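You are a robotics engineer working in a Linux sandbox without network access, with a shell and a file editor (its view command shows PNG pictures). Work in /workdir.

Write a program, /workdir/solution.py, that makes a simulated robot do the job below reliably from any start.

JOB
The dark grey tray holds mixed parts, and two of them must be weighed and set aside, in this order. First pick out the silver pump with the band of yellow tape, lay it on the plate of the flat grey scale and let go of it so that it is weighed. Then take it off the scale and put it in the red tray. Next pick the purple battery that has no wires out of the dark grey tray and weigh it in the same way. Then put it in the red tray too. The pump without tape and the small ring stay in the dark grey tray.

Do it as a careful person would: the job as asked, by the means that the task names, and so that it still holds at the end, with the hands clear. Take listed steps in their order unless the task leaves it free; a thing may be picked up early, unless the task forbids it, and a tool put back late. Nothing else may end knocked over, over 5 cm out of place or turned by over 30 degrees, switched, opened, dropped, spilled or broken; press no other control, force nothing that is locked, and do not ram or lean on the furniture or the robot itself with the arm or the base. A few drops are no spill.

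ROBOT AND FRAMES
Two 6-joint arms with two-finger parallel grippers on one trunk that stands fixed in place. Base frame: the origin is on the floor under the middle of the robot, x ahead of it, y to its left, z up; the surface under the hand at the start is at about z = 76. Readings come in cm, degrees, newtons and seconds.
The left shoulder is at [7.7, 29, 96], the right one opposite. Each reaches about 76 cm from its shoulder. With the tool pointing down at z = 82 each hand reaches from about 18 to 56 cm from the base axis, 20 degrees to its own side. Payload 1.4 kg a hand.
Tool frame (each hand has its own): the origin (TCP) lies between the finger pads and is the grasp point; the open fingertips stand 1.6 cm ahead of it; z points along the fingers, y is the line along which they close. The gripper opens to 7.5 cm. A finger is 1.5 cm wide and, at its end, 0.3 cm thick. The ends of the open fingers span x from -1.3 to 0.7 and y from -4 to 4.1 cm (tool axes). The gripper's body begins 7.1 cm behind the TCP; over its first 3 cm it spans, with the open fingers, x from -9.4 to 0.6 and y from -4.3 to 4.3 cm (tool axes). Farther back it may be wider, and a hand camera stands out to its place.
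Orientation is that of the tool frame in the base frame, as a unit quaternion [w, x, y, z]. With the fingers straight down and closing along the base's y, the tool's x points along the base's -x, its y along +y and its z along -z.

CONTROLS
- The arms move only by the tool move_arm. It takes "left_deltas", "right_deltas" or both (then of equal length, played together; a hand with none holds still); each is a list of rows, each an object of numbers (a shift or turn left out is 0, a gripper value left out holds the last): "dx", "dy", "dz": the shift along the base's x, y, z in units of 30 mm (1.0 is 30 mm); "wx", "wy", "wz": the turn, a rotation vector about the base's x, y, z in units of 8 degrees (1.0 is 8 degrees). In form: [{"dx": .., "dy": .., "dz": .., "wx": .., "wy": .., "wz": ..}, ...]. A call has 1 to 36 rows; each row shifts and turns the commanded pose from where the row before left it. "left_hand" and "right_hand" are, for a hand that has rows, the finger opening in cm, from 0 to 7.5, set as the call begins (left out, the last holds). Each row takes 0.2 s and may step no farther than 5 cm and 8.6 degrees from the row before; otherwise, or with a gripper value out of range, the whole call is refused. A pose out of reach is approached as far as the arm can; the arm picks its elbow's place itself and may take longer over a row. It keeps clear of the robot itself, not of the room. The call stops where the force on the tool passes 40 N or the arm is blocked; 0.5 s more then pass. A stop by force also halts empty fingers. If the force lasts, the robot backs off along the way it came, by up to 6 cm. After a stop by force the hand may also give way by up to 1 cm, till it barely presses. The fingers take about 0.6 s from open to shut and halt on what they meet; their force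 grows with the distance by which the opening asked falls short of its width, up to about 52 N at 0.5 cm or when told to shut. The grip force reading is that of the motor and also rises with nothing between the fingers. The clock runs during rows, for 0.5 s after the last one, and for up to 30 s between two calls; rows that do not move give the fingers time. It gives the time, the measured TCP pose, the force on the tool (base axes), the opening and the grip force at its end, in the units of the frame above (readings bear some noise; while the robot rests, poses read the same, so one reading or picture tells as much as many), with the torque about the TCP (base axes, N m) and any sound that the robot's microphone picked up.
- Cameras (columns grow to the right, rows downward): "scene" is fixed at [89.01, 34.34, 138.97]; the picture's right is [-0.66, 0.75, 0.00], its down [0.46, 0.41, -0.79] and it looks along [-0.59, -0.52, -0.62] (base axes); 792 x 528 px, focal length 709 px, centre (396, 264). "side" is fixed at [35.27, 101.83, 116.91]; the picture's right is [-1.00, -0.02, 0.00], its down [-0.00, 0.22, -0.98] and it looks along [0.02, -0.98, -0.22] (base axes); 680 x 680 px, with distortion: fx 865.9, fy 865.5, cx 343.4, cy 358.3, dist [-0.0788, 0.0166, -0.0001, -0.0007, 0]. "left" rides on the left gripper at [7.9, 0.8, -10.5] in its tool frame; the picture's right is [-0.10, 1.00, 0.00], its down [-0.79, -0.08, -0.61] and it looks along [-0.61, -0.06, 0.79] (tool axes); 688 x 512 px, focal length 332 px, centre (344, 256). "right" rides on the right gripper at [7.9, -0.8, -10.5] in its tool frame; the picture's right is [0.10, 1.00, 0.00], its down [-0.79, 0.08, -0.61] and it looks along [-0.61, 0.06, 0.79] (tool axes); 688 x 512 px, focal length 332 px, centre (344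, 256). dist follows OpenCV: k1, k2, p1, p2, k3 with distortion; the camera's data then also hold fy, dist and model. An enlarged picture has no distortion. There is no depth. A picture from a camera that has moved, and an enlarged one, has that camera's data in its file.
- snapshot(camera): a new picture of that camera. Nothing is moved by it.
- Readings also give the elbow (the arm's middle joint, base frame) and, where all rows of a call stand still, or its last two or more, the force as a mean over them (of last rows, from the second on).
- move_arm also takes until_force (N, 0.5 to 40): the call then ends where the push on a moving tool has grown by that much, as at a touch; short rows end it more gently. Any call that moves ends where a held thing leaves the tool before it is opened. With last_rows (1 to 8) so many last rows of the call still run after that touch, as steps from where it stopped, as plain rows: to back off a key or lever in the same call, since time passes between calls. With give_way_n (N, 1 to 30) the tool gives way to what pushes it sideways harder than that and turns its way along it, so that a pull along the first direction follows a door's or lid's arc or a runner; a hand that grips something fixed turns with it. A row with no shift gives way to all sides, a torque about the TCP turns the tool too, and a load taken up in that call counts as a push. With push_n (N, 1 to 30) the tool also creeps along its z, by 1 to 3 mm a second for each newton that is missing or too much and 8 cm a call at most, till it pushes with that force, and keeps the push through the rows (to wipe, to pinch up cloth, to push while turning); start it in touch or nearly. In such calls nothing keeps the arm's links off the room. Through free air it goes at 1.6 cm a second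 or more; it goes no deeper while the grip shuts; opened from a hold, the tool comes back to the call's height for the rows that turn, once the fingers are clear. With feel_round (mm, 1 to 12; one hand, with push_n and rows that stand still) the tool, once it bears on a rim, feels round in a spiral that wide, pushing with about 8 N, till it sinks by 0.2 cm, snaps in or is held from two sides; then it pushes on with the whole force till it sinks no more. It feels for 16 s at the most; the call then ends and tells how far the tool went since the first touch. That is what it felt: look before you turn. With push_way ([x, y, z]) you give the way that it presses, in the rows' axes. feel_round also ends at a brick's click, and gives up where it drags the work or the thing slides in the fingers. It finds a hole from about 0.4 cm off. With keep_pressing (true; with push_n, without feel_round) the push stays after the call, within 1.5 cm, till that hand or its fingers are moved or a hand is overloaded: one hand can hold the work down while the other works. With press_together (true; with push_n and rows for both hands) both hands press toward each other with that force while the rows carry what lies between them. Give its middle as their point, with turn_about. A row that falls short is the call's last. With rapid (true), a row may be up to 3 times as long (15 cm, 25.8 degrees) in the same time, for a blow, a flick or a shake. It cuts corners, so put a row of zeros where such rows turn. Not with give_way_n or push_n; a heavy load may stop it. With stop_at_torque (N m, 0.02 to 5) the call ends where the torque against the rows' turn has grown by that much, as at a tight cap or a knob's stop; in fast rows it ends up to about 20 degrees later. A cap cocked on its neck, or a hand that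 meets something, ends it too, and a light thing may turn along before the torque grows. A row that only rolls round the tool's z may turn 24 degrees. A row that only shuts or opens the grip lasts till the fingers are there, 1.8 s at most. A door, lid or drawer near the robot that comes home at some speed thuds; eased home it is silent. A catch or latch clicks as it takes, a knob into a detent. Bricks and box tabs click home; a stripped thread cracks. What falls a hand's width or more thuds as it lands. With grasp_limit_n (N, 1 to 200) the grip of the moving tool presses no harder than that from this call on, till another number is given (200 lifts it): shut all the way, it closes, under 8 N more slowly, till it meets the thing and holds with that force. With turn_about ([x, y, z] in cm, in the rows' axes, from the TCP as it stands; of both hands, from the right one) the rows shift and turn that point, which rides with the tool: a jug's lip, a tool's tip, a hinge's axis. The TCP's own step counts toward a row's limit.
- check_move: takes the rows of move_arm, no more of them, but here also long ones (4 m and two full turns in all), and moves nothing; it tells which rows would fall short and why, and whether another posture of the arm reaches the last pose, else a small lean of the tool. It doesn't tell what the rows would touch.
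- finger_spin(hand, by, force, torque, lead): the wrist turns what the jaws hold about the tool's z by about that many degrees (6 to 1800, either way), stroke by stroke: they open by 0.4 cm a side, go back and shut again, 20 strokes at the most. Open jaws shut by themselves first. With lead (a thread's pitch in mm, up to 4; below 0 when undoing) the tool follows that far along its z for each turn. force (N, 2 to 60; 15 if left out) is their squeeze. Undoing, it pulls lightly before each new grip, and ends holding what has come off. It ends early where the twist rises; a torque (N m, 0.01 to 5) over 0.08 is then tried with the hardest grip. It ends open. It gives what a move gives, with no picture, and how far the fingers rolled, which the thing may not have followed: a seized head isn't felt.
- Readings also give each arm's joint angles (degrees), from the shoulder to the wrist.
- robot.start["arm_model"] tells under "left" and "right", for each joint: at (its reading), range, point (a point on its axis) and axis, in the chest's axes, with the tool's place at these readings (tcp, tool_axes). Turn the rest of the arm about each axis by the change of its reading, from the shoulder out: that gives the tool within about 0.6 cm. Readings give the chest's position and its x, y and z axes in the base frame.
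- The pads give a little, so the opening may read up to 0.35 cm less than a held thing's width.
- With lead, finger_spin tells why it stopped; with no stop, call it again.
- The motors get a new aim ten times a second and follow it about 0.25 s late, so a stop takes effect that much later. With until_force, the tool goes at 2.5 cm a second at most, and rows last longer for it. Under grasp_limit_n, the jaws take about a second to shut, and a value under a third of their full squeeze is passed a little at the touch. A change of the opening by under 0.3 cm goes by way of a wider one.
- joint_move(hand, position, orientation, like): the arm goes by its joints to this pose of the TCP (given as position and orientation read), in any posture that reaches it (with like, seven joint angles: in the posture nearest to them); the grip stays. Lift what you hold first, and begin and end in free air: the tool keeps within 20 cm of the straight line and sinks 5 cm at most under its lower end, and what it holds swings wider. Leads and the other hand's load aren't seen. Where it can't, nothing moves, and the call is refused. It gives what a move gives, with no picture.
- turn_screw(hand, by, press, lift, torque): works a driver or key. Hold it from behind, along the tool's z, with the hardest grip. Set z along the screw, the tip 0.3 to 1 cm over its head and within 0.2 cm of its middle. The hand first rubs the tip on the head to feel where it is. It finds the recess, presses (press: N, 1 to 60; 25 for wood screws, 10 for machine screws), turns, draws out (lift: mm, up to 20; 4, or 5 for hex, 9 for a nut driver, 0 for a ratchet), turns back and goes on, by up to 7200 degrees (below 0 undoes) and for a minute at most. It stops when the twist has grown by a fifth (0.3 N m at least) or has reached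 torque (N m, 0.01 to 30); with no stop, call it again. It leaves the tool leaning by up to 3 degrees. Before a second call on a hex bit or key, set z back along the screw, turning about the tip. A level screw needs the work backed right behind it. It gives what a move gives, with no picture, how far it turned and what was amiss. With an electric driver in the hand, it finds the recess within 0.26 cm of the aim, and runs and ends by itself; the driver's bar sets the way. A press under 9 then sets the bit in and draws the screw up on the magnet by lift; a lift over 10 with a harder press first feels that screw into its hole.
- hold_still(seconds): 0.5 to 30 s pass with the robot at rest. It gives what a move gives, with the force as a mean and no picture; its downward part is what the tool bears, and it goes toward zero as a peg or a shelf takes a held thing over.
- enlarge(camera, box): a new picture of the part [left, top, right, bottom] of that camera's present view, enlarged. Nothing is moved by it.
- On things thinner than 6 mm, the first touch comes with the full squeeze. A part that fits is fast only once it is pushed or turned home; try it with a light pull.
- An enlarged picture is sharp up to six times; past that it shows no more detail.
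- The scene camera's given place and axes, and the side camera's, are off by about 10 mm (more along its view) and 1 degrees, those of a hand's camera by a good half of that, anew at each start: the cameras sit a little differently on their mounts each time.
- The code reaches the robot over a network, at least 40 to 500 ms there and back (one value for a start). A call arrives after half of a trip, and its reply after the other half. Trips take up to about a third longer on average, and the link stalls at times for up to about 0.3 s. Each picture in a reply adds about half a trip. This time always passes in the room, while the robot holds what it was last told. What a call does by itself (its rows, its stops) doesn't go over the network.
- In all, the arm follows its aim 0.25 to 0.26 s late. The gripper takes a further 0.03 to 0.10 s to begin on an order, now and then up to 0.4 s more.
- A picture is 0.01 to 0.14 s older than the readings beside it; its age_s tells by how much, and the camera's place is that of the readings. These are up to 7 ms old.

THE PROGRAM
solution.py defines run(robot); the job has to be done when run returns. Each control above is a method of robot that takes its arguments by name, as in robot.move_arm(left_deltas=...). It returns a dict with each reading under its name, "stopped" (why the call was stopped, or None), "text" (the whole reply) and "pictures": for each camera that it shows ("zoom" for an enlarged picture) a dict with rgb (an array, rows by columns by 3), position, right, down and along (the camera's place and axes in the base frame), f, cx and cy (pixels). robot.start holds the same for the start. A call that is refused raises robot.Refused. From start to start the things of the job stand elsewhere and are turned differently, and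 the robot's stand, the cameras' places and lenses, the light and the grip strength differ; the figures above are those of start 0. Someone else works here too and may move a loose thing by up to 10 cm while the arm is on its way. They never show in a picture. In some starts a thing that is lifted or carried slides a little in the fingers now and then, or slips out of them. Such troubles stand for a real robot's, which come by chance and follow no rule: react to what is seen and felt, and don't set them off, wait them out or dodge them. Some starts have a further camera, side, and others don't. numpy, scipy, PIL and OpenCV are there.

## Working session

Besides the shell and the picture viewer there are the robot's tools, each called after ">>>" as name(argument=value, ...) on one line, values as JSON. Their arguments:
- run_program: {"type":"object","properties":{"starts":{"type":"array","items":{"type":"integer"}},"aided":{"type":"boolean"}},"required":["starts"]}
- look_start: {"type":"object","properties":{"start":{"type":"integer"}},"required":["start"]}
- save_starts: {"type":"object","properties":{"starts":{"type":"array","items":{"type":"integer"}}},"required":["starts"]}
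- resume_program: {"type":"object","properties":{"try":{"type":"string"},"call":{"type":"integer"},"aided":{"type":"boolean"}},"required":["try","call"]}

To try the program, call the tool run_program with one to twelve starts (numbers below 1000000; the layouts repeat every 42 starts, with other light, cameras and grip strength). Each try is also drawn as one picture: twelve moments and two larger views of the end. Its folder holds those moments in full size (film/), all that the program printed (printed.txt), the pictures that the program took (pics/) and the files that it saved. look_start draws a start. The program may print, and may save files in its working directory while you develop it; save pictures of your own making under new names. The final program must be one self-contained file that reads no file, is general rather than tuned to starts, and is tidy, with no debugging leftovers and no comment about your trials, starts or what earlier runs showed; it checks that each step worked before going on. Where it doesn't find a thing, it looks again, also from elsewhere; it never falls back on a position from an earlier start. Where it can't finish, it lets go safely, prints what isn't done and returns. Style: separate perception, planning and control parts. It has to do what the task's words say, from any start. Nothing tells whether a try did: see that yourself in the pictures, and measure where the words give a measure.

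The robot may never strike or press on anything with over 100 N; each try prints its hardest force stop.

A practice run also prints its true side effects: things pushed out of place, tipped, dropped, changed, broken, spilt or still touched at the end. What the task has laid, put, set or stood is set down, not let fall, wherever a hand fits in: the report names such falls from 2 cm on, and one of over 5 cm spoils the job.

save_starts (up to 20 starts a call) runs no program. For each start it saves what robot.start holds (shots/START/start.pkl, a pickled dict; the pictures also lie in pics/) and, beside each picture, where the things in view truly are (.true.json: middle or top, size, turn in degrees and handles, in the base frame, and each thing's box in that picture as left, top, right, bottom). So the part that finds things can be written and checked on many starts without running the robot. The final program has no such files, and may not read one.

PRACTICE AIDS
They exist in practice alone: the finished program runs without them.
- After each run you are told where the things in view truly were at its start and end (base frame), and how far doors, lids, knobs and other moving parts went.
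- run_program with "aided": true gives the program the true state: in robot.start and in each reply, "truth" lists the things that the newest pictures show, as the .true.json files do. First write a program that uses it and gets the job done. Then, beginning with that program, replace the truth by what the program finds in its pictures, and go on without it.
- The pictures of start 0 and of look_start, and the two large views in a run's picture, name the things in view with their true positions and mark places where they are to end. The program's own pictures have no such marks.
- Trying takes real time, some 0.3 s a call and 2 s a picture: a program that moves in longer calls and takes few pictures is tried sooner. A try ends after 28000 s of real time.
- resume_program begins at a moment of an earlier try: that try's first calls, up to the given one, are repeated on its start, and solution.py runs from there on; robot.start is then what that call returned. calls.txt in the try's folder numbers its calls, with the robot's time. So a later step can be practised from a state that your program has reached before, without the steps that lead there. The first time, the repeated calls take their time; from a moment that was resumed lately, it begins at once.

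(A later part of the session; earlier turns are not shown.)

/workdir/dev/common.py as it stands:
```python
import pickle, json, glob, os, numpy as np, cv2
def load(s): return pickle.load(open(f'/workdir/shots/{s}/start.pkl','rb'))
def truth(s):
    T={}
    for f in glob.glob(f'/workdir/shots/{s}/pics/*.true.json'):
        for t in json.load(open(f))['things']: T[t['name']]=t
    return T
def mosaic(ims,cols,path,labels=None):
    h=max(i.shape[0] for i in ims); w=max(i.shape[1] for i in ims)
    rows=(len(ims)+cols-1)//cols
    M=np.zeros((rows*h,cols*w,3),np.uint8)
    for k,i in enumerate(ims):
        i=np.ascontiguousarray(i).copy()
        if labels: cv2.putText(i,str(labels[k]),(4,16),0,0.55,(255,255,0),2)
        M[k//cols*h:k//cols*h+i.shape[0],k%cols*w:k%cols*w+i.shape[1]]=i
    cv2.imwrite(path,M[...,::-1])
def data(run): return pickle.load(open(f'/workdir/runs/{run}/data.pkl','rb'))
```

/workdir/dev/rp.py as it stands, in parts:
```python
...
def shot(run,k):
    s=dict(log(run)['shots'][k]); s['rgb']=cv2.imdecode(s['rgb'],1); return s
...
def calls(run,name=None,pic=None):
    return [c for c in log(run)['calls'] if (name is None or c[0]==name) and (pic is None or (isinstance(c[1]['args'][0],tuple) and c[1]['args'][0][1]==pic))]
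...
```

>>> run_program(starts=[46,64,42,45,51,52], aided=true)

```text
start 46: the program ran to its end; ended at 549 s after 429 calls; force stops 0; side effects: pump was pushed out of place; picture: runs/025_start46/film.png
truly, at the start (base frame, cm): yellow-taped pump middle [45.0, 4.5, 77.5], turned -4.0 degrees; bench scale pan top [54.8, -10.0, 77.8], turned -90.0 degrees; reject tray middle [55.9, -29.8, 78.0], turned 141.0 degrees; bare battery cell middle [50.4, 6.9, 77.0], turned -89.0 degrees; bench scale tare button middle [44.4, -15.5, 77.9], slid to -0.0 (shut 0.0, open 0.2); bench scale middle [53.0, -10.0, 76.9], turned -90.0 degrees; pump tray middle [45.0, 7.0, 78.0], turned -90.0 degrees; tester vent valve middle [57.6, 41.3, 80.9], turned to 0.0 degrees (shut 0.0, open 90.0); bare pump middle [44.4, 9.6, 77.5], turned 0.0 degrees; tester run button middle [57.6, 46.7, 80.2], slid to -0.0 (shut 0.0, open 0.3); spare bottle collar middle [50.6, 11.1, 77.1], turned -90.0 degrees; charger power switch middle [57.6, 20.0, 80.5], turned to 0.0 degrees (shut 0.0, open 90.0); charger contact slide middle [64.0, 28.6, 81.4], slid to 1.6 (shut 0.0, open 1.6); tester clamp slide middle [65.2, 56.4, 81.9], slid to 2.0 (shut 0.0, open 2.0)
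truly, at the end (base frame, cm): yellow-taped pump middle [55.5, -28.8, 77.5], turned 51.0 degrees; bench scale pan top [54.8, -10.0, 77.8], turned -90.0 degrees; reject tray middle [55.9, -29.8, 78.0], turned 141.0 degrees; bare battery cell middle [56.6, -33.4, 77.0], turned -129.0 degrees; tester vent valve middle [57.6, 41.3, 80.9], turned to 0.0 degrees (shut 0.0, open 90.0); tester run button middle [57.6, 46.7, 80.2], slid to -0.0 (shut 0.0, open 0.3); bench scale tare button middle [44.4, -15.5, 77.9], slid to -0.0 (shut 0.0, open 0.2); charger power switch middle [57.6, 20.0, 80.5], turned to 0.0 degrees (shut 0.0, open 90.0); charger contact slide middle [64.0, 28.6, 81.4], slid to 1.6 (shut 0.0, open 1.6); bare pump middle [44.4, 7.1, 77.5], turned 6.0 degrees; spare bottle collar middle [50.6, 11.3, 77.1], turned -90.0 degrees; pump tray middle [45.1, 7.1, 78.0], turned -89.0 degrees
truly, parts that move: bench scale tare button slides from 0 (shut) to 2 (open) mm: -0 at the start, -0 to -0 on the way, -0 at the end; tester vent valve turns from 0 (shut) to 90 (open) degrees: 0 at the start, 0 to 0 on the way, 0 at the end; tester run button slides from 0 (shut) to 3 (open) mm: -0 at the start, -0 to -0 on the way, -0 at the end; charger power switch turns from 0 (shut) to 90 (open) degrees: 0 at the start, 0 to 0 on the way, 0 at the end; charger contact slide slides from 0 (shut) to 16 (open) mm: 16 at the start, 16 to 16 on the way, 16 at the end; tester clamp slide slides from 0 (shut) to 20 (open) mm: 20 at the start, 20 to 20 on the way, 20 at the end; red stop button slides from 0 (shut) to 3 (open) mm: -0 at the start, -0 to -0 on the way, -0 at the end; green start button slides from 0 (shut) to 3 (open) mm: -0 at the start, -0 to -0 on the way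, -0 at the end
Trying anew with the taped pump: test drop
Trying anew with the bare battery: stopped in row 7 (right hand): the held thing left the tool; the commanded pose is now the measured one
Trying anew with the bare battery: test drop

start 64: the program ran to its end; ended at 894 s after 581 calls; force stops 0; side effects: pump was pushed out of place; picture: runs/025_start64/film.png
truly, at the start (base frame, cm): yellow-taped pump middle [40.0, 9.5, 77.5], turned -4.0 degrees; bench scale pan top [49.8, -5.0, 77.8], turned -90.0 degrees; reject tray middle [39.2, -36.1, 78.0], turned -114.0 degrees; bare battery cell middle [45.4, 11.9, 77.0], turned -89.0 degrees; bench scale tare button middle [39.4, -10.5, 77.9], slid to -0.0 (shut 0.0, open 0.2); tester vent valve middle [52.6, 46.3, 80.9], turned to 0.0 degrees (shut 0.0, open 90.0); bench scale middle [48.0, -5.0, 76.9], turned -90.0 degrees; tester run button middle [52.6, 51.7, 80.2], slid to -0.0 (shut 0.0, open 0.3); charger power switch middle [52.6, 25.0, 80.5], turned to 0.0 degrees (shut 0.0, open 90.0); charger contact slide middle [59.0, 33.6, 81.4], slid to 1.6 (shut 0.0, open 1.6); bare pump middle [39.4, 14.6, 77.5], turned 0.0 degrees; laid-out set's intake weight middle [64.9, -15.8, 76.7], turned 90.0 degrees; spare bottle collar middle [45.6, 16.1, 77.1], turned -90.0 degrees; pump tray middle [40.0, 12.0, 78.0], turned -90.0 degrees; intake tube middle [65.7, -10.7, 76.8]; laid-out set's bottle collar middle [66.7, -5.9, 77.4], turned 143.0 degrees
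truly, at the end (base frame, cm): yellow-taped pump middle [39.1, -37.4, 77.5], turned -25.0 degrees; bench scale pan top [49.8, -5.0, 77.8], turned -90.0 degrees; reject tray middle [39.2, -36.1, 78.0], turned -114.0 degrees; bare battery cell middle [42.3, -34.9, 77.0], turned -24.0 degrees; tester vent valve middle [52.6, 46.3, 80.9], turned to 0.0 degrees (shut 0.0, open 90.0); tester run button middle [52.6, 51.7, 80.2], slid to -0.0 (shut 0.0, open 0.3); charger power switch middle [52.6, 25.0, 80.5], turned to 0.0 degrees (shut 0.0, open 90.0); charger contact slide middle [59.0, 33.6, 81.4], slid to 1.6 (shut 0.0, open 1.6); bare pump middle [39.3, 12.5, 77.5], turned 0.0 degrees; spare bottle collar middle [45.5, 16.4, 77.1], turned -90.0 degrees; pump tray middle [40.0, 12.4, 78.0], turned -90.0 degrees; bench scale tare button middle [39.4, -10.5, 77.9], slid to -0.0 (shut 0.0, open 0.2)
truly, parts that move: bench scale tare button slides from 0 (shut) to 2 (open) mm: -0 at the start, -0 to -0 on the way, -0 at the end; tester vent valve turns from 0 (shut) to 90 (open) degrees: 0 at the start, 0 to 0 on the way, 0 at the end; tester run button slides from 0 (shut) to 3 (open) mm: -0 at the start, -0 to -0 on the way, -0 at the end; charger power switch turns from 0 (shut) to 90 (open) degrees: 0 at the start, 0 to 0 on the way, 0 at the end; charger contact slide slides from 0 (shut) to 16 (open) mm: 16 at the start, 16 to 16 on the way, 16 at the end; tester clamp slide slides from 0 (shut) to 20 (open) mm: 20 at the start, 20 to 20 on the way, 20 at the end
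Trying anew with the taped pump: test drop
Trying anew with the bare battery: stopped in row 7 (left hand): the held thing left the tool; the commanded pose is now the measured one
Trying anew with the bare battery: test drop
Trying anew with the bare battery: the fingers met something
Trying anew with the bare battery: it is not where it was
Trying anew with the bare battery: the fingers met something
Trying anew with the bare battery: it is not where it was
Trying anew with the bare battery: the fingers met something
Trying anew with the bare battery: the fingers met something
Trying anew with the bare battery: the fingers met something

start 42: the program ran to its end; ended at 631 s after 416 calls; force stops 0; side effects: pump was pushed out of place; picture: runs/025_start42/film.png
truly, at the start (base frame, cm): yellow-taped pump middle [45.0, 9.5, 77.5], turned -4.0 degrees; bench scale pan top [54.8, -5.0, 77.8], turned -90.0 degrees; reject tray middle [53.4, -25.7, 78.0], turned 158.0 degrees; bare battery cell middle [50.4, 11.9, 77.0], turned -89.0 degrees; bare pump middle [44.4, 14.6, 77.5], turned 0.0 degrees; pump tray middle [45.0, 12.0, 78.0], turned -90.0 degrees; bench scale tare button middle [44.4, -10.5, 77.9], slid to -0.0 (shut 0.0, open 0.2); spare bottle collar middle [50.6, 16.1, 77.1], turned -90.0 degrees; charger power switch middle [57.6, 25.0, 80.5], turned to 0.0 degrees (shut 0.0, open 90.0); bench scale middle [53.0, -5.0, 76.9], turned -90.0 degrees; charger contact slide middle [64.0, 33.6, 81.4], slid to 1.6 (shut 0.0, open 1.6)
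truly, at the end (base frame, cm): yellow-taped pump middle [50.8, -24.9, 77.5], turned -112.0 degrees; bench scale pan top [54.8, -5.0, 77.8], turned -90.0 degrees; reject tray middle [53.3, -25.7, 78.0], turned 159.0 degrees; bare battery cell middle [54.6, -28.9, 77.0], turned 54.0 degrees; tester vent valve middle [57.6, 46.3, 80.9], turned to 0.0 degrees (shut 0.0, open 90.0); tester run button middle [57.6, 51.7, 80.2], slid to -0.0 (shut 0.0, open 0.3); charger power switch middle [57.6, 25.0, 80.5], turned to 0.0 degrees (shut 0.0, open 90.0); bare pump middle [44.4, 12.2, 77.5], turned 0.0 degrees; pump tray middle [45.0, 11.9, 78.0], turned -90.0 degrees; spare bottle collar middle [50.6, 16.0, 77.1], turned -90.0 degrees; bench scale tare button middle [44.4, -10.5, 77.9], slid to -0.0 (shut 0.0, open 0.2); charger contact slide middle [64.0, 33.6, 81.4], slid to 1.6 (shut 0.0, open 1.6)
truly, parts that move: bench scale tare button slides from 0 (shut) to 2 (open) mm: -0 at the start, -0 to -0 on the way, -0 at the end; charger power switch turns from 0 (shut) to 90 (open) degrees: 0 at the start, 0 to 0 on the way, 0 at the end; charger contact slide slides from 0 (shut) to 16 (open) mm: 16 at the start, 16 to 16 on the way, 16 at the end; tester vent valve turns from 0 (shut) to 90 (open) degrees: 0 at the start, 0 to 0 on the way, 0 at the end; tester run button slides from 0 (shut) to 3 (open) mm: -0 at the start, -0 to -0 on the way, -0 at the end; red stop button slides from 0 (shut) to 3 (open) mm: -0 at the start, -0 to -0 on the way, -0 at the end; green start button slides from 0 (shut) to 3 (open) mm: -0 at the start, -0 to -0 on the way, -0 at the end; counter zero button slides from 0 (shut) to 3 (open) mm: -0 at the start, -0 to -0 on the way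, -0 at the end
Trying anew with the taped pump: it is not where it was
Trying anew with the taped pump: test drop
Trying anew with the taped pump: it is not where it was
Trying anew with the bare battery: test drop

start 45: the program ran to its end; ended at 218 s after 107 calls; force stops 0; side effects: yellow-taped pump was let fall 3 cm into its place; picture: runs/025_start45/film.png
truly, at the start (base frame, cm): yellow-taped pump middle [50.0, 9.5, 77.5], turned -4.0 degrees; bench scale pan top [59.8, -5.0, 77.8], turned -90.0 degrees; reject tray middle [49.5, -29.4, 78.0], turned 154.0 degrees; bare battery cell middle [55.4, 11.9, 77.0], turned -89.0 degrees; bench scale tare button middle [49.4, -10.5, 77.9], slid to -0.0 (shut 0.0, open 0.2); bench scale middle [58.0, -5.0, 76.9], turned -90.0 degrees; pump tray middle [50.0, 12.0, 78.0], turned -90.0 degrees; bare pump middle [49.4, 14.6, 77.5], turned 0.0 degrees; tester vent valve middle [62.6, 46.3, 80.9], turned to 0.0 degrees (shut 0.0, open 90.0); tester run button middle [62.6, 51.7, 80.2], slid to -0.0 (shut 0.0, open 0.3); spare bottle collar middle [55.6, 16.1, 77.1], turned -90.0 degrees; charger power switch middle [62.6, 25.0, 80.5], turned to 0.0 degrees (shut 0.0, open 90.0)
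truly, at the end (base frame, cm): yellow-taped pump middle [52.2, 7.9, 77.5], turned -4.0 degrees; bench scale pan top [59.8, -5.0, 77.8], turned -90.0 degrees; reject tray middle [49.5, -29.4, 78.0], turned 154.0 degrees; bare battery cell middle [55.4, 11.9, 77.0], turned -89.0 degrees; bare pump middle [49.4, 14.6, 77.5], turned 0.0 degrees; tester vent valve middle [62.6, 46.3, 80.9], turned to 0.0 degrees (shut 0.0, open 90.0); pump tray middle [50.0, 12.0, 78.0], turned -90.0 degrees; bench scale tare button middle [49.4, -10.5, 77.9], slid to -0.0 (shut 0.0, open 0.2); charger power switch middle [62.6, 25.0, 80.5], turned to 0.0 degrees (shut 0.0, open 90.0); spare bottle collar middle [55.6, 16.1, 77.1], turned -90.0 degrees
truly, parts that move: bench scale tare button slides from 0 (shut) to 2 (open) mm: -0 at the start, -0 to -0 on the way, -0 at the end; tester vent valve turns from 0 (shut) to 90 (open) degrees: 0 at the start, 0 to 0 on the way, 0 at the end; tester run button slides from 0 (shut) to 3 (open) mm: -0 at the start, -0 to -0 on the way, -0 at the end; charger power switch turns from 0 (shut) to 90 (open) degrees: 0 at the start, 0 to 0 on the way, 0 at the end; charger contact slide slides from 0 (shut) to 16 (open) mm: 16 at the start, 16 to 16 on the way, 16 at the end; counter zero button slides from 0 (shut) to 3 (open) mm: -0 at the start, -0 to -0 on the way, -0 at the end; red stop button slides from 0 (shut) to 3 (open) mm: -0 at the start, -0 to -0 on the way, -0 at the end
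Trying anew with the taped pump: test drop
Stopping: the taped pump was not found
Not done: bringing the taped pump to the scale.
Not done: bringing the taped pump to the red tray.
Not done: bringing the bare battery to the scale.
Not done: bringing the bare battery to the red tray.

start 51: the program ran to its end; ended at 604 s after 392 calls; force stops 0; side effects: pump was pushed out of place; picture: runs/025_start51/film.png
truly, at the start (base frame, cm): yellow-taped pump middle [45.0, 14.5, 77.5], turned -4.0 degrees; bench scale pan top [54.8, 0.0, 77.8], turned -90.0 degrees; reject tray middle [48.7, -21.3, 78.0], turned 141.0 degrees; bare battery cell middle [50.4, 16.9, 77.0], turned -89.0 degrees; bench scale tare button middle [44.4, -5.5, 77.9], slid to -0.0 (shut 0.0, open 0.2); bench scale middle [53.0, 0.0, 76.9], turned -90.0 degrees; tester vent valve middle [57.6, 51.3, 80.9], turned to 0.0 degrees (shut 0.0, open 90.0); tester run button middle [57.6, 56.7, 80.2], slid to -0.0 (shut 0.0, open 0.3); pump tray middle [45.0, 17.0, 78.0], turned -90.0 degrees; bare pump middle [44.4, 19.6, 77.5], turned 0.0 degrees; charger power switch middle [57.6, 30.0, 80.5], turned to 0.0 degrees (shut 0.0, open 90.0); spare bottle collar middle [50.6, 21.1, 77.1], turned -90.0 degrees; charger contact slide middle [64.0, 38.6, 81.4], slid to 1.6 (shut 0.0, open 1.6)
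truly, at the end (base frame, cm): yellow-taped pump middle [48.4, -20.3, 77.5], turned 51.0 degrees; bench scale pan top [54.8, 0.0, 77.8], turned -90.0 degrees; reject tray middle [48.7, -21.3, 78.0], turned 142.0 degrees; bare battery cell middle [49.0, -24.7, 77.0], turned -128.0 degrees; bare pump middle [44.3, 17.3, 77.5], turned 0.0 degrees; pump tray middle [45.0, 17.0, 78.0], turned -90.0 degrees; tester vent valve middle [57.6, 51.3, 80.9], turned to 0.0 degrees (shut 0.0, open 90.0); charger power switch middle [57.6, 30.0, 80.5], turned to 0.0 degrees (shut 0.0, open 90.0); spare bottle collar middle [50.5, 21.1, 77.1], turned -90.0 degrees; tester run button middle [57.6, 56.7, 80.2], slid to -0.0 (shut 0.0, open 0.3); charger contact slide middle [64.0, 38.6, 81.4], slid to 1.6 (shut 0.0, open 1.6); bench scale tare button middle [44.4, -5.5, 77.9], slid to -0.0 (shut 0.0, open 0.2)
truly, parts that move: bench scale tare button slides from 0 (shut) to 2 (open) mm: -0 at the start, -0 to -0 on the way, -0 at the end; tester vent valve turns from 0 (shut) to 90 (open) degrees: 0 at the start, 0 to 0 on the way, 0 at the end; tester run button slides from 0 (shut) to 3 (open) mm: -0 at the start, -0 to -0 on the way, -0 at the end; charger power switch turns from 0 (shut) to 90 (open) degrees: 0 at the start, 0 to 0 on the way, 0 at the end; charger contact slide slides from 0 (shut) to 16 (open) mm: 16 at the start, 16 to 16 on the way, 16 at the end
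Trying anew with the taped pump: test drop
Trying anew with the bare battery: test drop

start 52: the program ran to its end; ended at 708 s after 478 calls; force stops 0; side effects: none; picture: runs/025_start52/film.png
truly, at the start (base frame, cm): yellow-taped pump middle [45.0, 4.5, 77.5], turned -4.0 degrees; bench scale pan top [54.8, -10.0, 77.8], turned -90.0 degrees; reject tray middle [37.7, -35.3, 78.0], turned -121.0 degrees; bare battery cell middle [50.4, 6.9, 77.0], turned -89.0 degrees; bench scale tare button middle [44.4, -15.5, 77.9], slid to -0.0 (shut 0.0, open 0.2); tester vent valve middle [57.6, 41.3, 80.9], turned to 0.0 degrees (shut 0.0, open 90.0); bench scale middle [53.0, -10.0, 76.9], turned -90.0 degrees; tester run button middle [57.6, 46.7, 80.2], slid to -0.0 (shut 0.0, open 0.3); pump tray middle [45.0, 7.0, 78.0], turned -90.0 degrees; bare pump middle [44.4, 9.6, 77.5], turned 0.0 degrees; charger power switch middle [57.6, 20.0, 80.5], turned to 0.0 degrees (shut 0.0, open 90.0); charger contact slide middle [64.0, 28.6, 81.4], slid to 1.6 (shut 0.0, open 1.6); spare bottle collar middle [50.6, 11.1, 77.1], turned -90.0 degrees; tester clamp slide middle [65.2, 56.4, 81.9], slid to 2.0 (shut 0.0, open 2.0)
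truly, at the end (base frame, cm): yellow-taped pump middle [39.1, -33.6, 77.5], turned -17.0 degrees; bench scale pan top [54.8, -10.0, 77.8], turned -90.0 degrees; reject tray middle [37.7, -35.3, 78.0], turned -121.0 degrees; bare battery cell middle [38.4, -38.6, 77.0], turned 149.0 degrees; bench scale tare button middle [44.4, -15.5, 77.9], slid to -0.0 (shut 0.0, open 0.2); bare pump middle [44.4, 9.6, 77.5], turned 0.0 degrees; charger power switch middle [57.6, 20.0, 80.5], turned to 0.0 degrees (shut 0.0, open 90.0); charger contact slide middle [64.0, 28.6, 81.4], slid to 1.6 (shut 0.0, open 1.6); spare bottle collar middle [50.6, 11.1, 77.1], turned -90.0 degrees; pump tray middle [45.0, 7.0, 78.0], turned -90.0 degrees
truly, parts that move: bench scale tare button slides from 0 (shut) to 2 (open) mm: -0 at the start, -0 to -0 on the way, -0 at the end; tester vent valve turns from 0 (shut) to 90 (open) degrees: 0 at the start, 0 to 0 on the way, 0 at the end; tester run button slides from 0 (shut) to 3 (open) mm: -0 at the start, -0 to -0 on the way, -0 at the end; charger power switch turns from 0 (shut) to 90 (open) degrees: 0 at the start, 0 to 0 on the way, 0 at the end; charger contact slide slides from 0 (shut) to 16 (open) mm: 16 at the start, 16 to 16 on the way, 16 at the end; tester clamp slide slides from 0 (shut) to 20 (open) mm: 20 at the start, 20 to 20 on the way, 20 at the end
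Trying anew with the taped pump: test drop
Trying anew with the bare battery: it is not where it was
Trying anew with the bare battery: test drop
```

```bash
cd /workdir/dev; cat bp.py | head -20; python3 bp.py 025_start46 025_start64 025_start42 025_start51; for r in 46 64 42 51; do echo == $r; grep "SETBACK\|DROP\|PLAN grasp" ../runs/025_start$r/log.txt | cut -c1-150; done
```

```text
from rp import *
import sys
for run in sys.argv[1:]:
    last=None; prev=None; out=run
    for c in calls(run):
        T=c[4]
        if 'bare pump' not in T: continue
        k=(tuple(T['bare pump']['centre'][:2]),T['bare pump']['yaw'],tuple(T['pump tray']['centre'][:2]),T['pump tray']['yaw'])
        if k!=last: out+='\n   after #%s by #%d %s'%(prev,c[3],k)
        if T['bare pump'] is not (seen if prev else None): prev=c[3]
        seen=T['bare pump']; last=k
    print(out)
025_start46
   after #None by #2 ((44.4, 9.6), 0.0, (45.0, 7.0), -90.0)
   after #71 by #113 ((44.5, 7.4), 1.0, (45.1, 7.1), -89.0)
   after #215 by #217 ((44.5, 7.1), 4.0, (45.1, 7.1), -89.0)
   after #217 by #219 ((44.5, 7.1), 5.0, (45.1, 7.1), -89.0)
   after #222 by #241 ((44.4, 7.1), 6.0, (45.1, 7.1), -89.0)
025_start64
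   after #None by #2 ((39.4, 14.6), 0.0, (40.0, 12.0), -90.0)
   after #64 by #75 ((39.4, 12.3), 0.0, (40.0, 12.0), -90.0)
   after #93 by #129 ((39.4, 12.3), 0.0, (40.0, 12.1), -89.0)
   after #372 by #378 ((39.3, 12.5), 0.0, (40.0, 12.4), -90.0)
025_start42
   after #None by #2 ((44.4, 14.6), 0.0, (45.0, 12.0), -90.0)
   after #295 by #313 ((44.4, 12.2), 0.0, (45.0, 11.9), -90.0)
025_start51
   after #None by #2 ((44.4, 19.6), 0.0, (45.0, 17.0), -90.0)
   after #84 by #104 ((44.3, 17.3), 0.0, (45.0, 17.0), -90.0)
== 46
  34.5 PLAN grasp taped pump -> scale ('right', '[-0.59 0.11 1.27 yaw0.0 roll-5.0 pitch25.0]', 'open 3.54', array([ 46.63,  57.18,  63.7 ,  47.37, 112
  71.6 DROP ('taped pump', 'scale', 'source', 1.0, -7.1, 0) 0.05953957730979541
  81.6 SETBACK test drop
  86.6 PLAN grasp taped pump -> scale ('right', '[-0.00 -0.99 1.90 yaw90.0 roll0.0 pitch25.0]', 'open 7.58', array([ 32.66,  49.75,  77.02,  38.73,  6
 184.9 PLAN grasp taped pump -> red tray ('right', '[-0.34 -0.11 1.26 yaw-0.0 roll5.0 pitch15.0]', 'open 3.90', array([19.92, 54.1 , 65.48, 46.79, 98.
 266.0 PLAN grasp bare battery -> scale ('right', '[-1.11 0.25 1.40 yaw0.0 roll-10.0 pitch25.0]', 'open 1.68', array([ 38.14,  62.06,  56.56,  38.22, 
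 303.5 SETBACK stopped in row 7 (right hand): the held thing left the tool; the commanded pose is now the measured one
 319.8 PLAN grasp bare battery -> scale ('left', '[-0.55 0.47 1.45 yaw-0.0 roll-15.0 pitch20.0]', 'open 2.13', array([30.03, 45.51, 88.55, 21.73, 95.7
 400.3 PLAN grasp bare battery -> red tray ('right', '[-0.45 0.00 1.23 yaw-0.0 roll0.0 pitch20.0]', 'open 2.94', array([26.43, 53.6 , 68.23, 38.16, 89
 447.2 DROP ('bare battery', 'red tray', 'target', 0, 6.6, 0) 0.21207977163729094
 457.0 SETBACK test drop
 462.9 PLAN grasp bare battery -> red tray ('right', '[0.15 1.29 1.21 yaw-90.0 roll0.0 pitch35.0]', 'open 5.50', array([ 13.23,  37.1 , 106.46,  13.72
== 64
  36.5 PLAN grasp taped pump -> scale ('right', '[-0.30 0.00 1.13 yaw-0.0 roll0.0 pitch15.0]', 'open 3.54', array([ 50.8 ,  60.83,  56.09,  53.79, 101
 102.9 DROP ('taped pump', 'scale', 'source', 2.5, -7.1, 0) 0.03302517364327273
 115.5 SETBACK test drop
 127.2 PLAN grasp taped pump -> scale ('right', '[0.07 -0.89 1.90 yaw90.0 roll0.0 pitch25.0]', 'open 6.77', array([ 39.97,  50.78,  75.25,  37.86,  70
 238.4 PLAN grasp taped pump -> red tray ('right', '[-0.30 0.00 1.13 yaw-0.0 roll0.0 pitch15.0]', 'open 3.90', array([ 29.22,  53.02,  67.43,  50.54, 
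 326.4 PLAN grasp bare battery -> scale ('left', '[-1.22 0.38 1.32 yaw180.0 roll10.0 pitch5.0]', 'open 2.28', array([ 31.53,  42.09,  93.48,  33.37,  
 374.6 SETBACK stopped in row 7 (left hand): the held thing left the tool; the commanded pose is now the measured one
 386.2 PLAN grasp bare battery -> scale ('left', '[0.25 0.24 1.37 yaw180.0 roll10.0 pitch10.0]', 'open 2.58', array([ 30.83,  39.62,  97.5 ,  29.08,  
 438.9 DROP ('bare battery', 'scale', 'source', 3.0, -7.0, 0) 0.8988489437773974
 453.2 SETBACK test drop
 459.6 PLAN grasp bare battery -> scale ('right', '[0.07 -0.17 1.41 yaw-0.0 roll10.0 pitch15.0]', 'open 1.83', array([39.53, 52.59, 74.35, 35.1 , 91.2
 495.7 SETBACK the fingers met something
 502.6 PLAN grasp bare battery -> scale ('left', '[0.00 0.61 1.68 yaw-90.0 roll0.0 pitch20.0]', 'open 5.20', array([ 31.97,  43.52,  89.57,  35.87,  7
 515.7 SETBACK it is not where it was
 519.5 PLAN grasp bare battery -> scale ('right', '[0.07 -0.17 1.41 yaw-0.0 roll10.0 pitch15.0]', 'open 1.83', array([39.65, 52.81, 73.94, 35.3 , 91.2
 543.2 SETBACK the fingers met something
 550.5 PLAN grasp bare battery -> scale ('right', '[0.15 -0.42 1.63 yaw90.0 roll0.0 pitch20.0]', 'open 5.80', array([ 41.24,  56.42,  65.66,  44.56,  
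 572.7 SETBACK it is not where it was
 586.7 PLAN grasp bare battery -> scale ('right', '[0.41 -0.12 1.33 yaw-0.0 roll5.0 pitch20.0]', 'open 1.68', array([41.93, 52.9 , 73.73, 34.67, 98.85
 612.1 SETBACK the fingers met something
 619.2 PLAN grasp bare battery -> scale ('left', '[0.15 0.74 1.75 yaw-90.0 roll0.0 pitch15.0]', 'open 5.50', array([ 33.29,  45.9 ,  84.67,  41.38,  7
 667.0 SETBACK the fingers met something
 674.5 PLAN grasp bare battery -> scale ('right', '[0.00 -0.23 1.30 yaw-0.0 roll10.0 pitch-0.0]', 'open 1.68', array([36.7 , 68.05, 45.1 , 61.27, 81.6
 704.7 SETBACK the fingers met something
 711.7 PLAN grasp bare battery -> scale ('left', '[0.15 0.74 1.75 yaw-90.0 roll0.0 pitch15.0]', 'open 5.50', array([ 33.14,  46.45,  83.64,  42.44,  7
 799.5 PLAN grasp bare battery -> red tray ('right', '[-0.33 0.00 1.23 yaw-0.0 roll0.0 pitch15.0]', 'open 2.94', array([32.62, 60.95, 53.48, 52.41, 97
== 42
  43.1 PLAN grasp taped pump -> scale ('left', '[-0.34 0.11 1.26 yaw-0.0 roll-5.0 pitch15.0]', 'open 3.90', array([26.7 , 38.88, 97.32, 28.11, 91.24, 
 132.9 PLAN grasp taped pump -> red tray ('right', '[0.46 -0.11 1.27 yaw180.0 roll-5.0 pitch20.0]', 'open 3.90', array([ 29.33,  54.03,  66.13,  42.28
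 144.8 SETBACK it is not where it was
 148.9 PLAN grasp taped pump -> red tray ('right', '[1.35 -0.24 1.37 yaw180.0 roll-10.0 pitch30.0]', 'open 3.90', array([ 23.4 ,  61.43,  54.94,  33.6
 195.8 DROP ('taped pump', 'red tray', 'scale', 0, -9.9, 0) 0.6414611791294628
 208.0 SETBACK test drop
 215.2 PLAN grasp taped pump -> red tray ('right', '[0.00 0.72 1.97 yaw-90.0 roll0.0 pitch20.0]', 'open 7.58', array([ 14.58,  53.58,  68.73,  51.1 , 
 242.7 SETBACK it is not where it was
 251.5 PLAN grasp taped pump -> red tray ('right', '[-0.00 0.08 2.10 yaw90.0 roll0.0 pitch-5.0]', 'open 7.58', array([ 10.61,  53.41,  70.91,  54.44, 
 351.7 PLAN grasp bare battery -> scale ('left', '[0.12 0.31 1.33 yaw180.0 roll10.0 pitch5.0]', 'open 2.13', array([ 27.05,  49.66,  79.42,  39.74,  9
 402.7 DROP ('bare battery', 'scale', 'source', 0, -4.6, 0) 0.8894554075564439
 417.7 SETBACK test drop
 428.7 PLAN grasp bare battery -> scale ('left', '[0.00 1.26 1.20 yaw-90.0 roll-0.0 pitch35.0]', 'open 6.46', array([ 21.69,  41.53,  96.57,  27.53,  
 518.8 PLAN grasp bare battery -> red tray ('right', '[-0.48 0.12 1.33 yaw-0.0 roll-5.0 pitch20.0]', 'open 2.94', array([ 27.93,  57.16,  61.49,  40.8
== 51
  56.6 PLAN grasp taped pump -> scale ('left', '[-0.34 0.11 1.26 yaw-0.0 roll-5.0 pitch15.0]', 'open 3.90', array([ 20.93,  35.52, 103.25,  25.49,  89
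 104.8 DROP ('taped pump', 'scale', 'source', 1, -6.5, 60) 0.6427363330888108
 119.4 SETBACK test drop
 132.3 PLAN grasp taped pump -> scale ('right', '[-0.72 0.11 1.25 yaw0.0 roll-5.0 pitch30.0]', 'open 3.90', array([ 34.81,  62.8 ,  51.4 ,  41.07,  71
 220.9 PLAN grasp taped pump -> red tray ('right', '[-0.53 0.00 1.13 yaw-0.0 roll0.0 pitch25.0]', 'open 3.90', array([ 29.94,  61.69,  52.86,  41.  , 
 313.3 PLAN grasp bare battery -> scale ('left', '[-1.22 0.31 1.33 yaw180.0 roll10.0 pitch5.0]', 'open 2.13', array([ 23.23,  46.68,  85.03,  37.13,  
 361.4 DROP ('bare battery', 'scale', 'scale', -13, 0, 30) 0.9739016335809987
 375.6 SETBACK test drop
 384.8 PLAN grasp bare battery -> scale ('right', '[-1.51 0.19 1.31 yaw0.0 roll-5.0 pitch25.0]', 'open 2.43', array([ 46.17,  38.83, 101.38,  14.33,  
 499.5 PLAN grasp bare battery -> red tray ('right', '[-0.57 0.00 1.23 yaw-0.0 roll0.0 pitch25.0]', 'open 2.94', array([ 31.01,  64.83,  47.38,  45.59
```

```bash
cd /workdir/dev; python3 bp.py 021_start24 010_start12 015_start12 007_start0; python3 - <<'EOF'
from rp import *
for run in ('021_start24','025_start51','022_start8'):
    cs=calls(run); print(run,cs[0][4].get('bare pump'),'\n',cs[-1][4]['bare pump'])
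EOF
grep -n "SETBACK stopped" -B12 -A3 ../runs/025_start46/log.txt | cut -c1-200; grep -n "SETBACK stopped" -B8 -A3 ../runs/025_start64/log.txt | cut -c1-200
```

```text
021_start24
   after #None by #2 ((49.4, 14.6), 0.0, (50.0, 12.0), -90.0)
   after #49 by #57 ((49.4, 12.0), 0.0, (50.0, 12.0), -90.0)
   after #65 by #71 ((49.7, 12.6), 5.0, (50.0, 12.0), -90.0)
   after #71 by #73 ((49.6, 12.7), 6.0, (50.0, 12.0), -90.0)
   after #73 by #75 ((49.8, 13.0), 9.0, (50.0, 12.0), -90.0)
   after #75 by #77 ((49.9, 13.3), 11.0, (50.0, 12.0), -90.0)
   after #77 by #87 ((49.7, 14.2), 11.0, (50.1, 12.0), -90.0)
010_start12
   after #None by #2 ((24.6, 38.2), 45.0, (26.9, 36.8), -45.0)
   after #20 by #40 ((25.3, 36.2), 42.0, (26.1, 36.0), -48.0)
   after #48 by #64 ((25.0, 36.7), 43.0, (26.1, 36.0), -48.0)
   after #141 by #155 ((24.3, 36.2), 44.0, (26.1, 36.1), -48.0)
015_start12
   after #None by #2 ((24.6, 38.2), 45.0, (26.9, 36.8), -45.0)
   after #44 by #46 ((26.0, 36.8), 45.0, (26.9, 36.8), -45.0)
   after #46 by #48 ((26.7, 36.0), 43.0, (26.9, 36.8), -45.0)
   after #48 by #59 ((26.1, 36.7), 42.0, (26.9, 36.8), -45.0)
   after #141 by #143 ((26.2, 36.6), 43.0, (26.9, 36.8), -45.0)
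   after #143 by #145 ((26.1, 36.6), 44.0, (26.9, 36.8), -45.0)
007_start0
   after #None by #2 ((44.4, 14.6), 0.0, (45.0, 12.0), -90.0)
   after #131 by #139 ((44.0, 14.6), 0.0, (45.0, 12.0), -90.0)
021_start24 {'name': 'bare pump', 'centre': [49.4, 14.6, 77.5], 'size': [9.4, 2.4, 2.4], 'yaw': 0.0, 'tilt': 0, 'foot_top_z': [76.3, 78.7]} 
 {'name': 'bare pump', 'centre': [49.7, 14.2, 77.5], 'size': [9.4, 2.4, 2.4], 'yaw': 11.0, 'tilt': 111, 'foot_top_z': [76.0, 79.1]}
025_start51 {'name': 'bare pump', 'centre': [44.4, 19.6, 77.5], 'size': [9.4, 2.4, 2.4], 'yaw': 0.0, 'tilt': 0, 'foot_top_z': [76.3, 78.7]} 
 {'name': 'bare pump', 'centre': [44.3, 17.3, 77.5], 'size': [9.4, 2.4, 2.4], 'yaw': 0.0, 'tilt': 107, 'foot_top_z': [76.0, 79.0]}
022_start8 {'name': 'bare pump', 'centre': [49.4, 9.6, 77.5], 'size': [9.4, 2.4, 2.4], 'yaw': 0.0, 'tilt': 0, 'foot_top_z': [76.3, 78.7]} 
 {'name': 'bare pump', 'centre': [49.4, 7.6, 77.5], 'size': [9.4, 2.4, 2.4], 'yaw': 1.0, 'tilt': 90, 'foot_top_z': [76.3, 78.7]}
365- 292.8 > lift_off
366- 293.9 #227 r 1 [50.22 5.57 78.41 yaw88.6 roll-9.8 pitch25.4] lag [ 0.05 -0.07 -0.29 -0.1   0.44  0.07] w1.29 g30 F [-0.  0. -0.]
367- 294.9 #228 r 1 [50.18 5.73 78.53 yaw88.7 roll-10.0 pitch25.4] lag [-0.08  0.02 -0.52 -0.34  0.53  0.19] w1.29 g29 F [ 4.  2. -2.]
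368- 295.9 #229 r 1 [50.29 5.70 78.52 yaw88.6 roll-10.2 pitch25.6] lag [-0.06 -0.08 -0.88 -0.41  0.67  0.16] w1.29 g30 F [ 5.  4. -1.]
369- 296.9 #230 r 1 [50.28 5.68 78.53 yaw88.6 roll-10.2 pitch25.6] lag [-0.15 -0.17 -1.22 -0.63  0.96  0.16] w1.29 g30 F [-1. -0. -2.]
370- 297.8 #231 r 1 [50.42 5.84 78.84 yaw88.6 roll-10.6 pitch25.8] lag [-0.1  -0.07 -1.26 -0.6   0.83  0.17] w1.29 g30 F [ 5.  3. -1.]
371- 298.8 #232 r 1 [50.45 5.92 79.18 yaw88.7 roll-10.8 pitch26.0] lag [-0.15 -0.06 -1.27 -0.66  0.93  0.22] w1.29 g30 F [10.  7. -2.]
372- 298.8    WATCH None ('yellow', [55.5, -28.8, 77.5], 51.0) ('bare b', [50.8, 7.3, 77.8], -90.0) ('bare p', [44.4, 7.1, 77.5], 6.0)
373- 298.8 > nudge [50.18 4.38 79.79 yaw88.6 roll-10.0 pitch25.2] 0.4
374- 300.9 #234 r 6 [50.53 4.45 80.03 yaw88.4 roll-10.5 pitch25.5] lag [ 0.13  0.06 -1.04 -0.51  0.44 -0.22] w1.29 g29 F [ 6.  4. -1.]
375- 300.9 > nudge [50.53 4.45 84.62 yaw88.4 roll-10.5 pitch25.5]
376- 303.5 #235 move_arm TEXT ['stopped in row 7 (right hand): the held thing left the tool; the commanded pose is now the measured one']
377: 303.5 SETBACK stopped in row 7 (right hand): the held thing left the tool; the commanded pose is now the measured one
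378- 305.3 #236 r 5 [50.37 4.40 84.74 yaw88.8 roll-10.5 pitch25.5] lag [0. 0. 0. 0. 0. 0.] w0.00 g0 F [0. 0. 0.]
379- 305.3    WATCH None ('yellow', [55.5, -28.8, 77.5], 51.0) ('bare b', [49.1, 3.6, 77.0], -160.0) ('bare p', [44.4, 7.1, 77.5], 6.0)
380- 305.3 > nudge [50.37 4.40 86.50 yaw88.8 roll-10.5 pitch25.5]
391- 368.2 #250 l 1 [45.12 10.64 78.54 yaw-86.0 roll10.4 pitch5.3] lag [-0.32  0.11 -0.74  0.76  0.85 -0.05] w1.28 g34 F [ 1. -1. -2.]
392- 369.3 #251 l 1 [45.21 10.64 78.82 yaw-86.0 roll10.4 pitch5.5] lag [-0.35  0.18 -0.81  0.77  1.18 -0.07] w1.28 g34 F [-2.  1. -2.]
393- 370.4 #252 l 1 [45.45 10.47 79.36 yaw-85.9 roll11.2 pitch6.2] lag [-0.23  0.08 -0.62  0.39  0.75 -0.08] w1.28 g34 F [ 0. -1. -1.]
394- 370.4    WATCH None ('yellow', [39.1, -37.4, 77.5], -25.0) ('bare b', [45.9, 11.8, 77.9], -88.0) ('bare p', [39.4, 12.3, 77.5], 0.0)
395- 370.4 > nudge [45.15 10.31 79.84 yaw-86.0 roll10.2 pitch5.3] 0.4
396- 372.1 #254 l 3 [45.16 10.33 79.78 yaw-85.8 roll10.2 pitch5.3] lag [ 0.13  0.02  0.19 -0.32 -0.21  0.05] w1.28 g34 F [-3.  1.  0.]
397- 372.1 > nudge [45.16 10.33 84.58 yaw-85.8 roll10.2 pitch5.3]
398- 374.6 #255 move_arm TEXT ['stopped in row 7 (left hand): the held thing left the tool; the commanded pose is now the measured one']
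399: 374.6 SETBACK stopped in row 7 (left hand): the held thing left the tool; the commanded pose is now the measured one
400- 376.4 #256 l 5 [45.17 10.32 84.50 yaw-85.8 roll10.2 pitch5.3] lag [-0.01  0.    0.01  0.    0.    0.  ] w0.02 g44 F [ 1. -0.  0.]
401- 376.4    WATCH None ('yellow', [39.1, -37.4, 77.5], -25.0) ('bare b', [45.4, 9.9, 77.0], -89.0) ('bare p', [39.4, 12.3, 77.5], 0.0)
402- 376.4 > nudge [45.17 10.32 86.50 yaw-85.8 roll10.2 pitch5.3]
```

```bash
cd /workdir/dev; cat > tt.py <<'EOF'
from rp import *
import sys,glob
for d in sorted(sum([glob.glob('/workdir/runs/'+a+'_*') for a in sys.argv[1:]],[])):
    run=d.split('/')[-1]; out=[]; last=None
    for c in calls(run):
        t=c[4].get('yellow-taped pump')
        if not t: continue
        k=(round(t['centre'][2],1),t.get('tilt'))
        if k!=last and (k[0] in (77.5,79.0) or c[0]=='held_part'): out.append(('h' if k[0] not in (77.5,79.0) else 'S' if k[0]==79 else 'T')+str(k[1]))
        last=k
    print(run,' '.join(out))
EOF
python3 tt.py 021 022 025
```

```text
021_start1 T0 h0 h1 h1 S0 S83 h84 h81 h80 h81 T61 T60
021_start11 T0 h1 h2 h2 S111 h120 h120 h119 h119 T120
021_start18 T0 h1 h6 h5 S0 S11 S87 h89 h92 h91 h91 T90
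021_start20 T0 h0 h3 h3 S0 h0 h4 h1 h2 T0
021_start22 T0 h0 h6 h6 S90 h90 h90 h89 h89 T90
021_start23 T0 h1 h5 h4 S0 S109 S113 h120 h126 h125 h124 T124 T122
021_start24 T0 h0 T83 T31 T82 T90 h90 h95 h95 S89 h90 h92 h92 h92 T90
021_start3 T0 h1 h4 h4 S90 S124
022_start0 T0 h0 h11 h11 S90 h91 h89 h91 h90 T90
022_start10 T0 h0 h5 h4 S113 h113 h113 h113 h112 T115 T114
022_start13 T0 h0 h11 h11 S0 h1 h5 h4 h4 T0
022_start15 T0 h0 h3 h3 S0 h0 h5 h6 h5 T0
022_start17 T0 h1 h4 h4 S106 h112 h113 h112 h112 T125 T123
022_start21 T0 h0 h11 h12 S0 S71 h70 h70 h70 h70 T74
022_start25 T0 h1 h3 h5 S90 S168 S99 h96 h96 h96 h96 T121 T120
022_start26 T0 h1 h3 h4 S90 h91 h91 h90 S90 T90
022_start27 T0 h0 h11 h11 S30 h30 h34 h34 h34 T39 T83
022_start28 T0 h0 h1 h1 S111 h120 h121 h119 h120 T120
022_start4 T0 h1
022_start8 T0 h0 h6 h5 S90 h89 h94 h94 h94 T91 T92
025_start42 T0 h0 h21 h21 S90 S75 S104 h101 h91 h103 h105 h105 T115
025_start45 T0 h0 T19
025_start46 T0 h1 h0 h1 h1 S0 h0 h5 h4 h5 T0
025_start51 T0 h0 S30 h29 h36 h35 S120 h120 h122 h120 S121 T120
025_start52 T0 h0 h6 h6 h10 h17 h14 h17 S60 h60 h58 h57 h57 h58 T60
025_start64 T0 h1 h14 h6 h3 S0 h0 h0 h1 h1 T0
```

```bash
cd /workdir/dev; grep -A22 "SETBACK test drop" ../runs/025_start45/log.txt | grep "detect_part\|look_at\|find" | cut -c1-200; python3 - <<'EOF'
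from rp import *
run='025_start45'
ks=[c[1]['args'][0][1] for c in calls(run,'detect_part')][1:5]; print(ks)
mosaic([shot(run,k)['rgb'] for k in ks],2,'/tmp/a.png',[str(k) for k in ks])
EOF
```

```text
 103.8 > look_at [49.78  9.16] 24.0 0
 112.6   detect_part pic15 taped pump 71/68/100 40/68/63 72/68/100 ('dark grey tray', '(0.89 -4.10 1.50 y-3.5 p-0.1)', 'TRUE (0.91 -4.01 1.50 y-4.0 p0.0)') 0.7s
 112.6 > find dark grey tray 0
 112.6 > look_at [50.   11.85 76.  ] 24.0 0
 116.5   detect_part pic16 taped pump 69/67/100 66/46/100 69/65/100 0.7s
 116.5 > look_at [49.78  9.16] 24.0 40
[15, 16, 17, 18]
```

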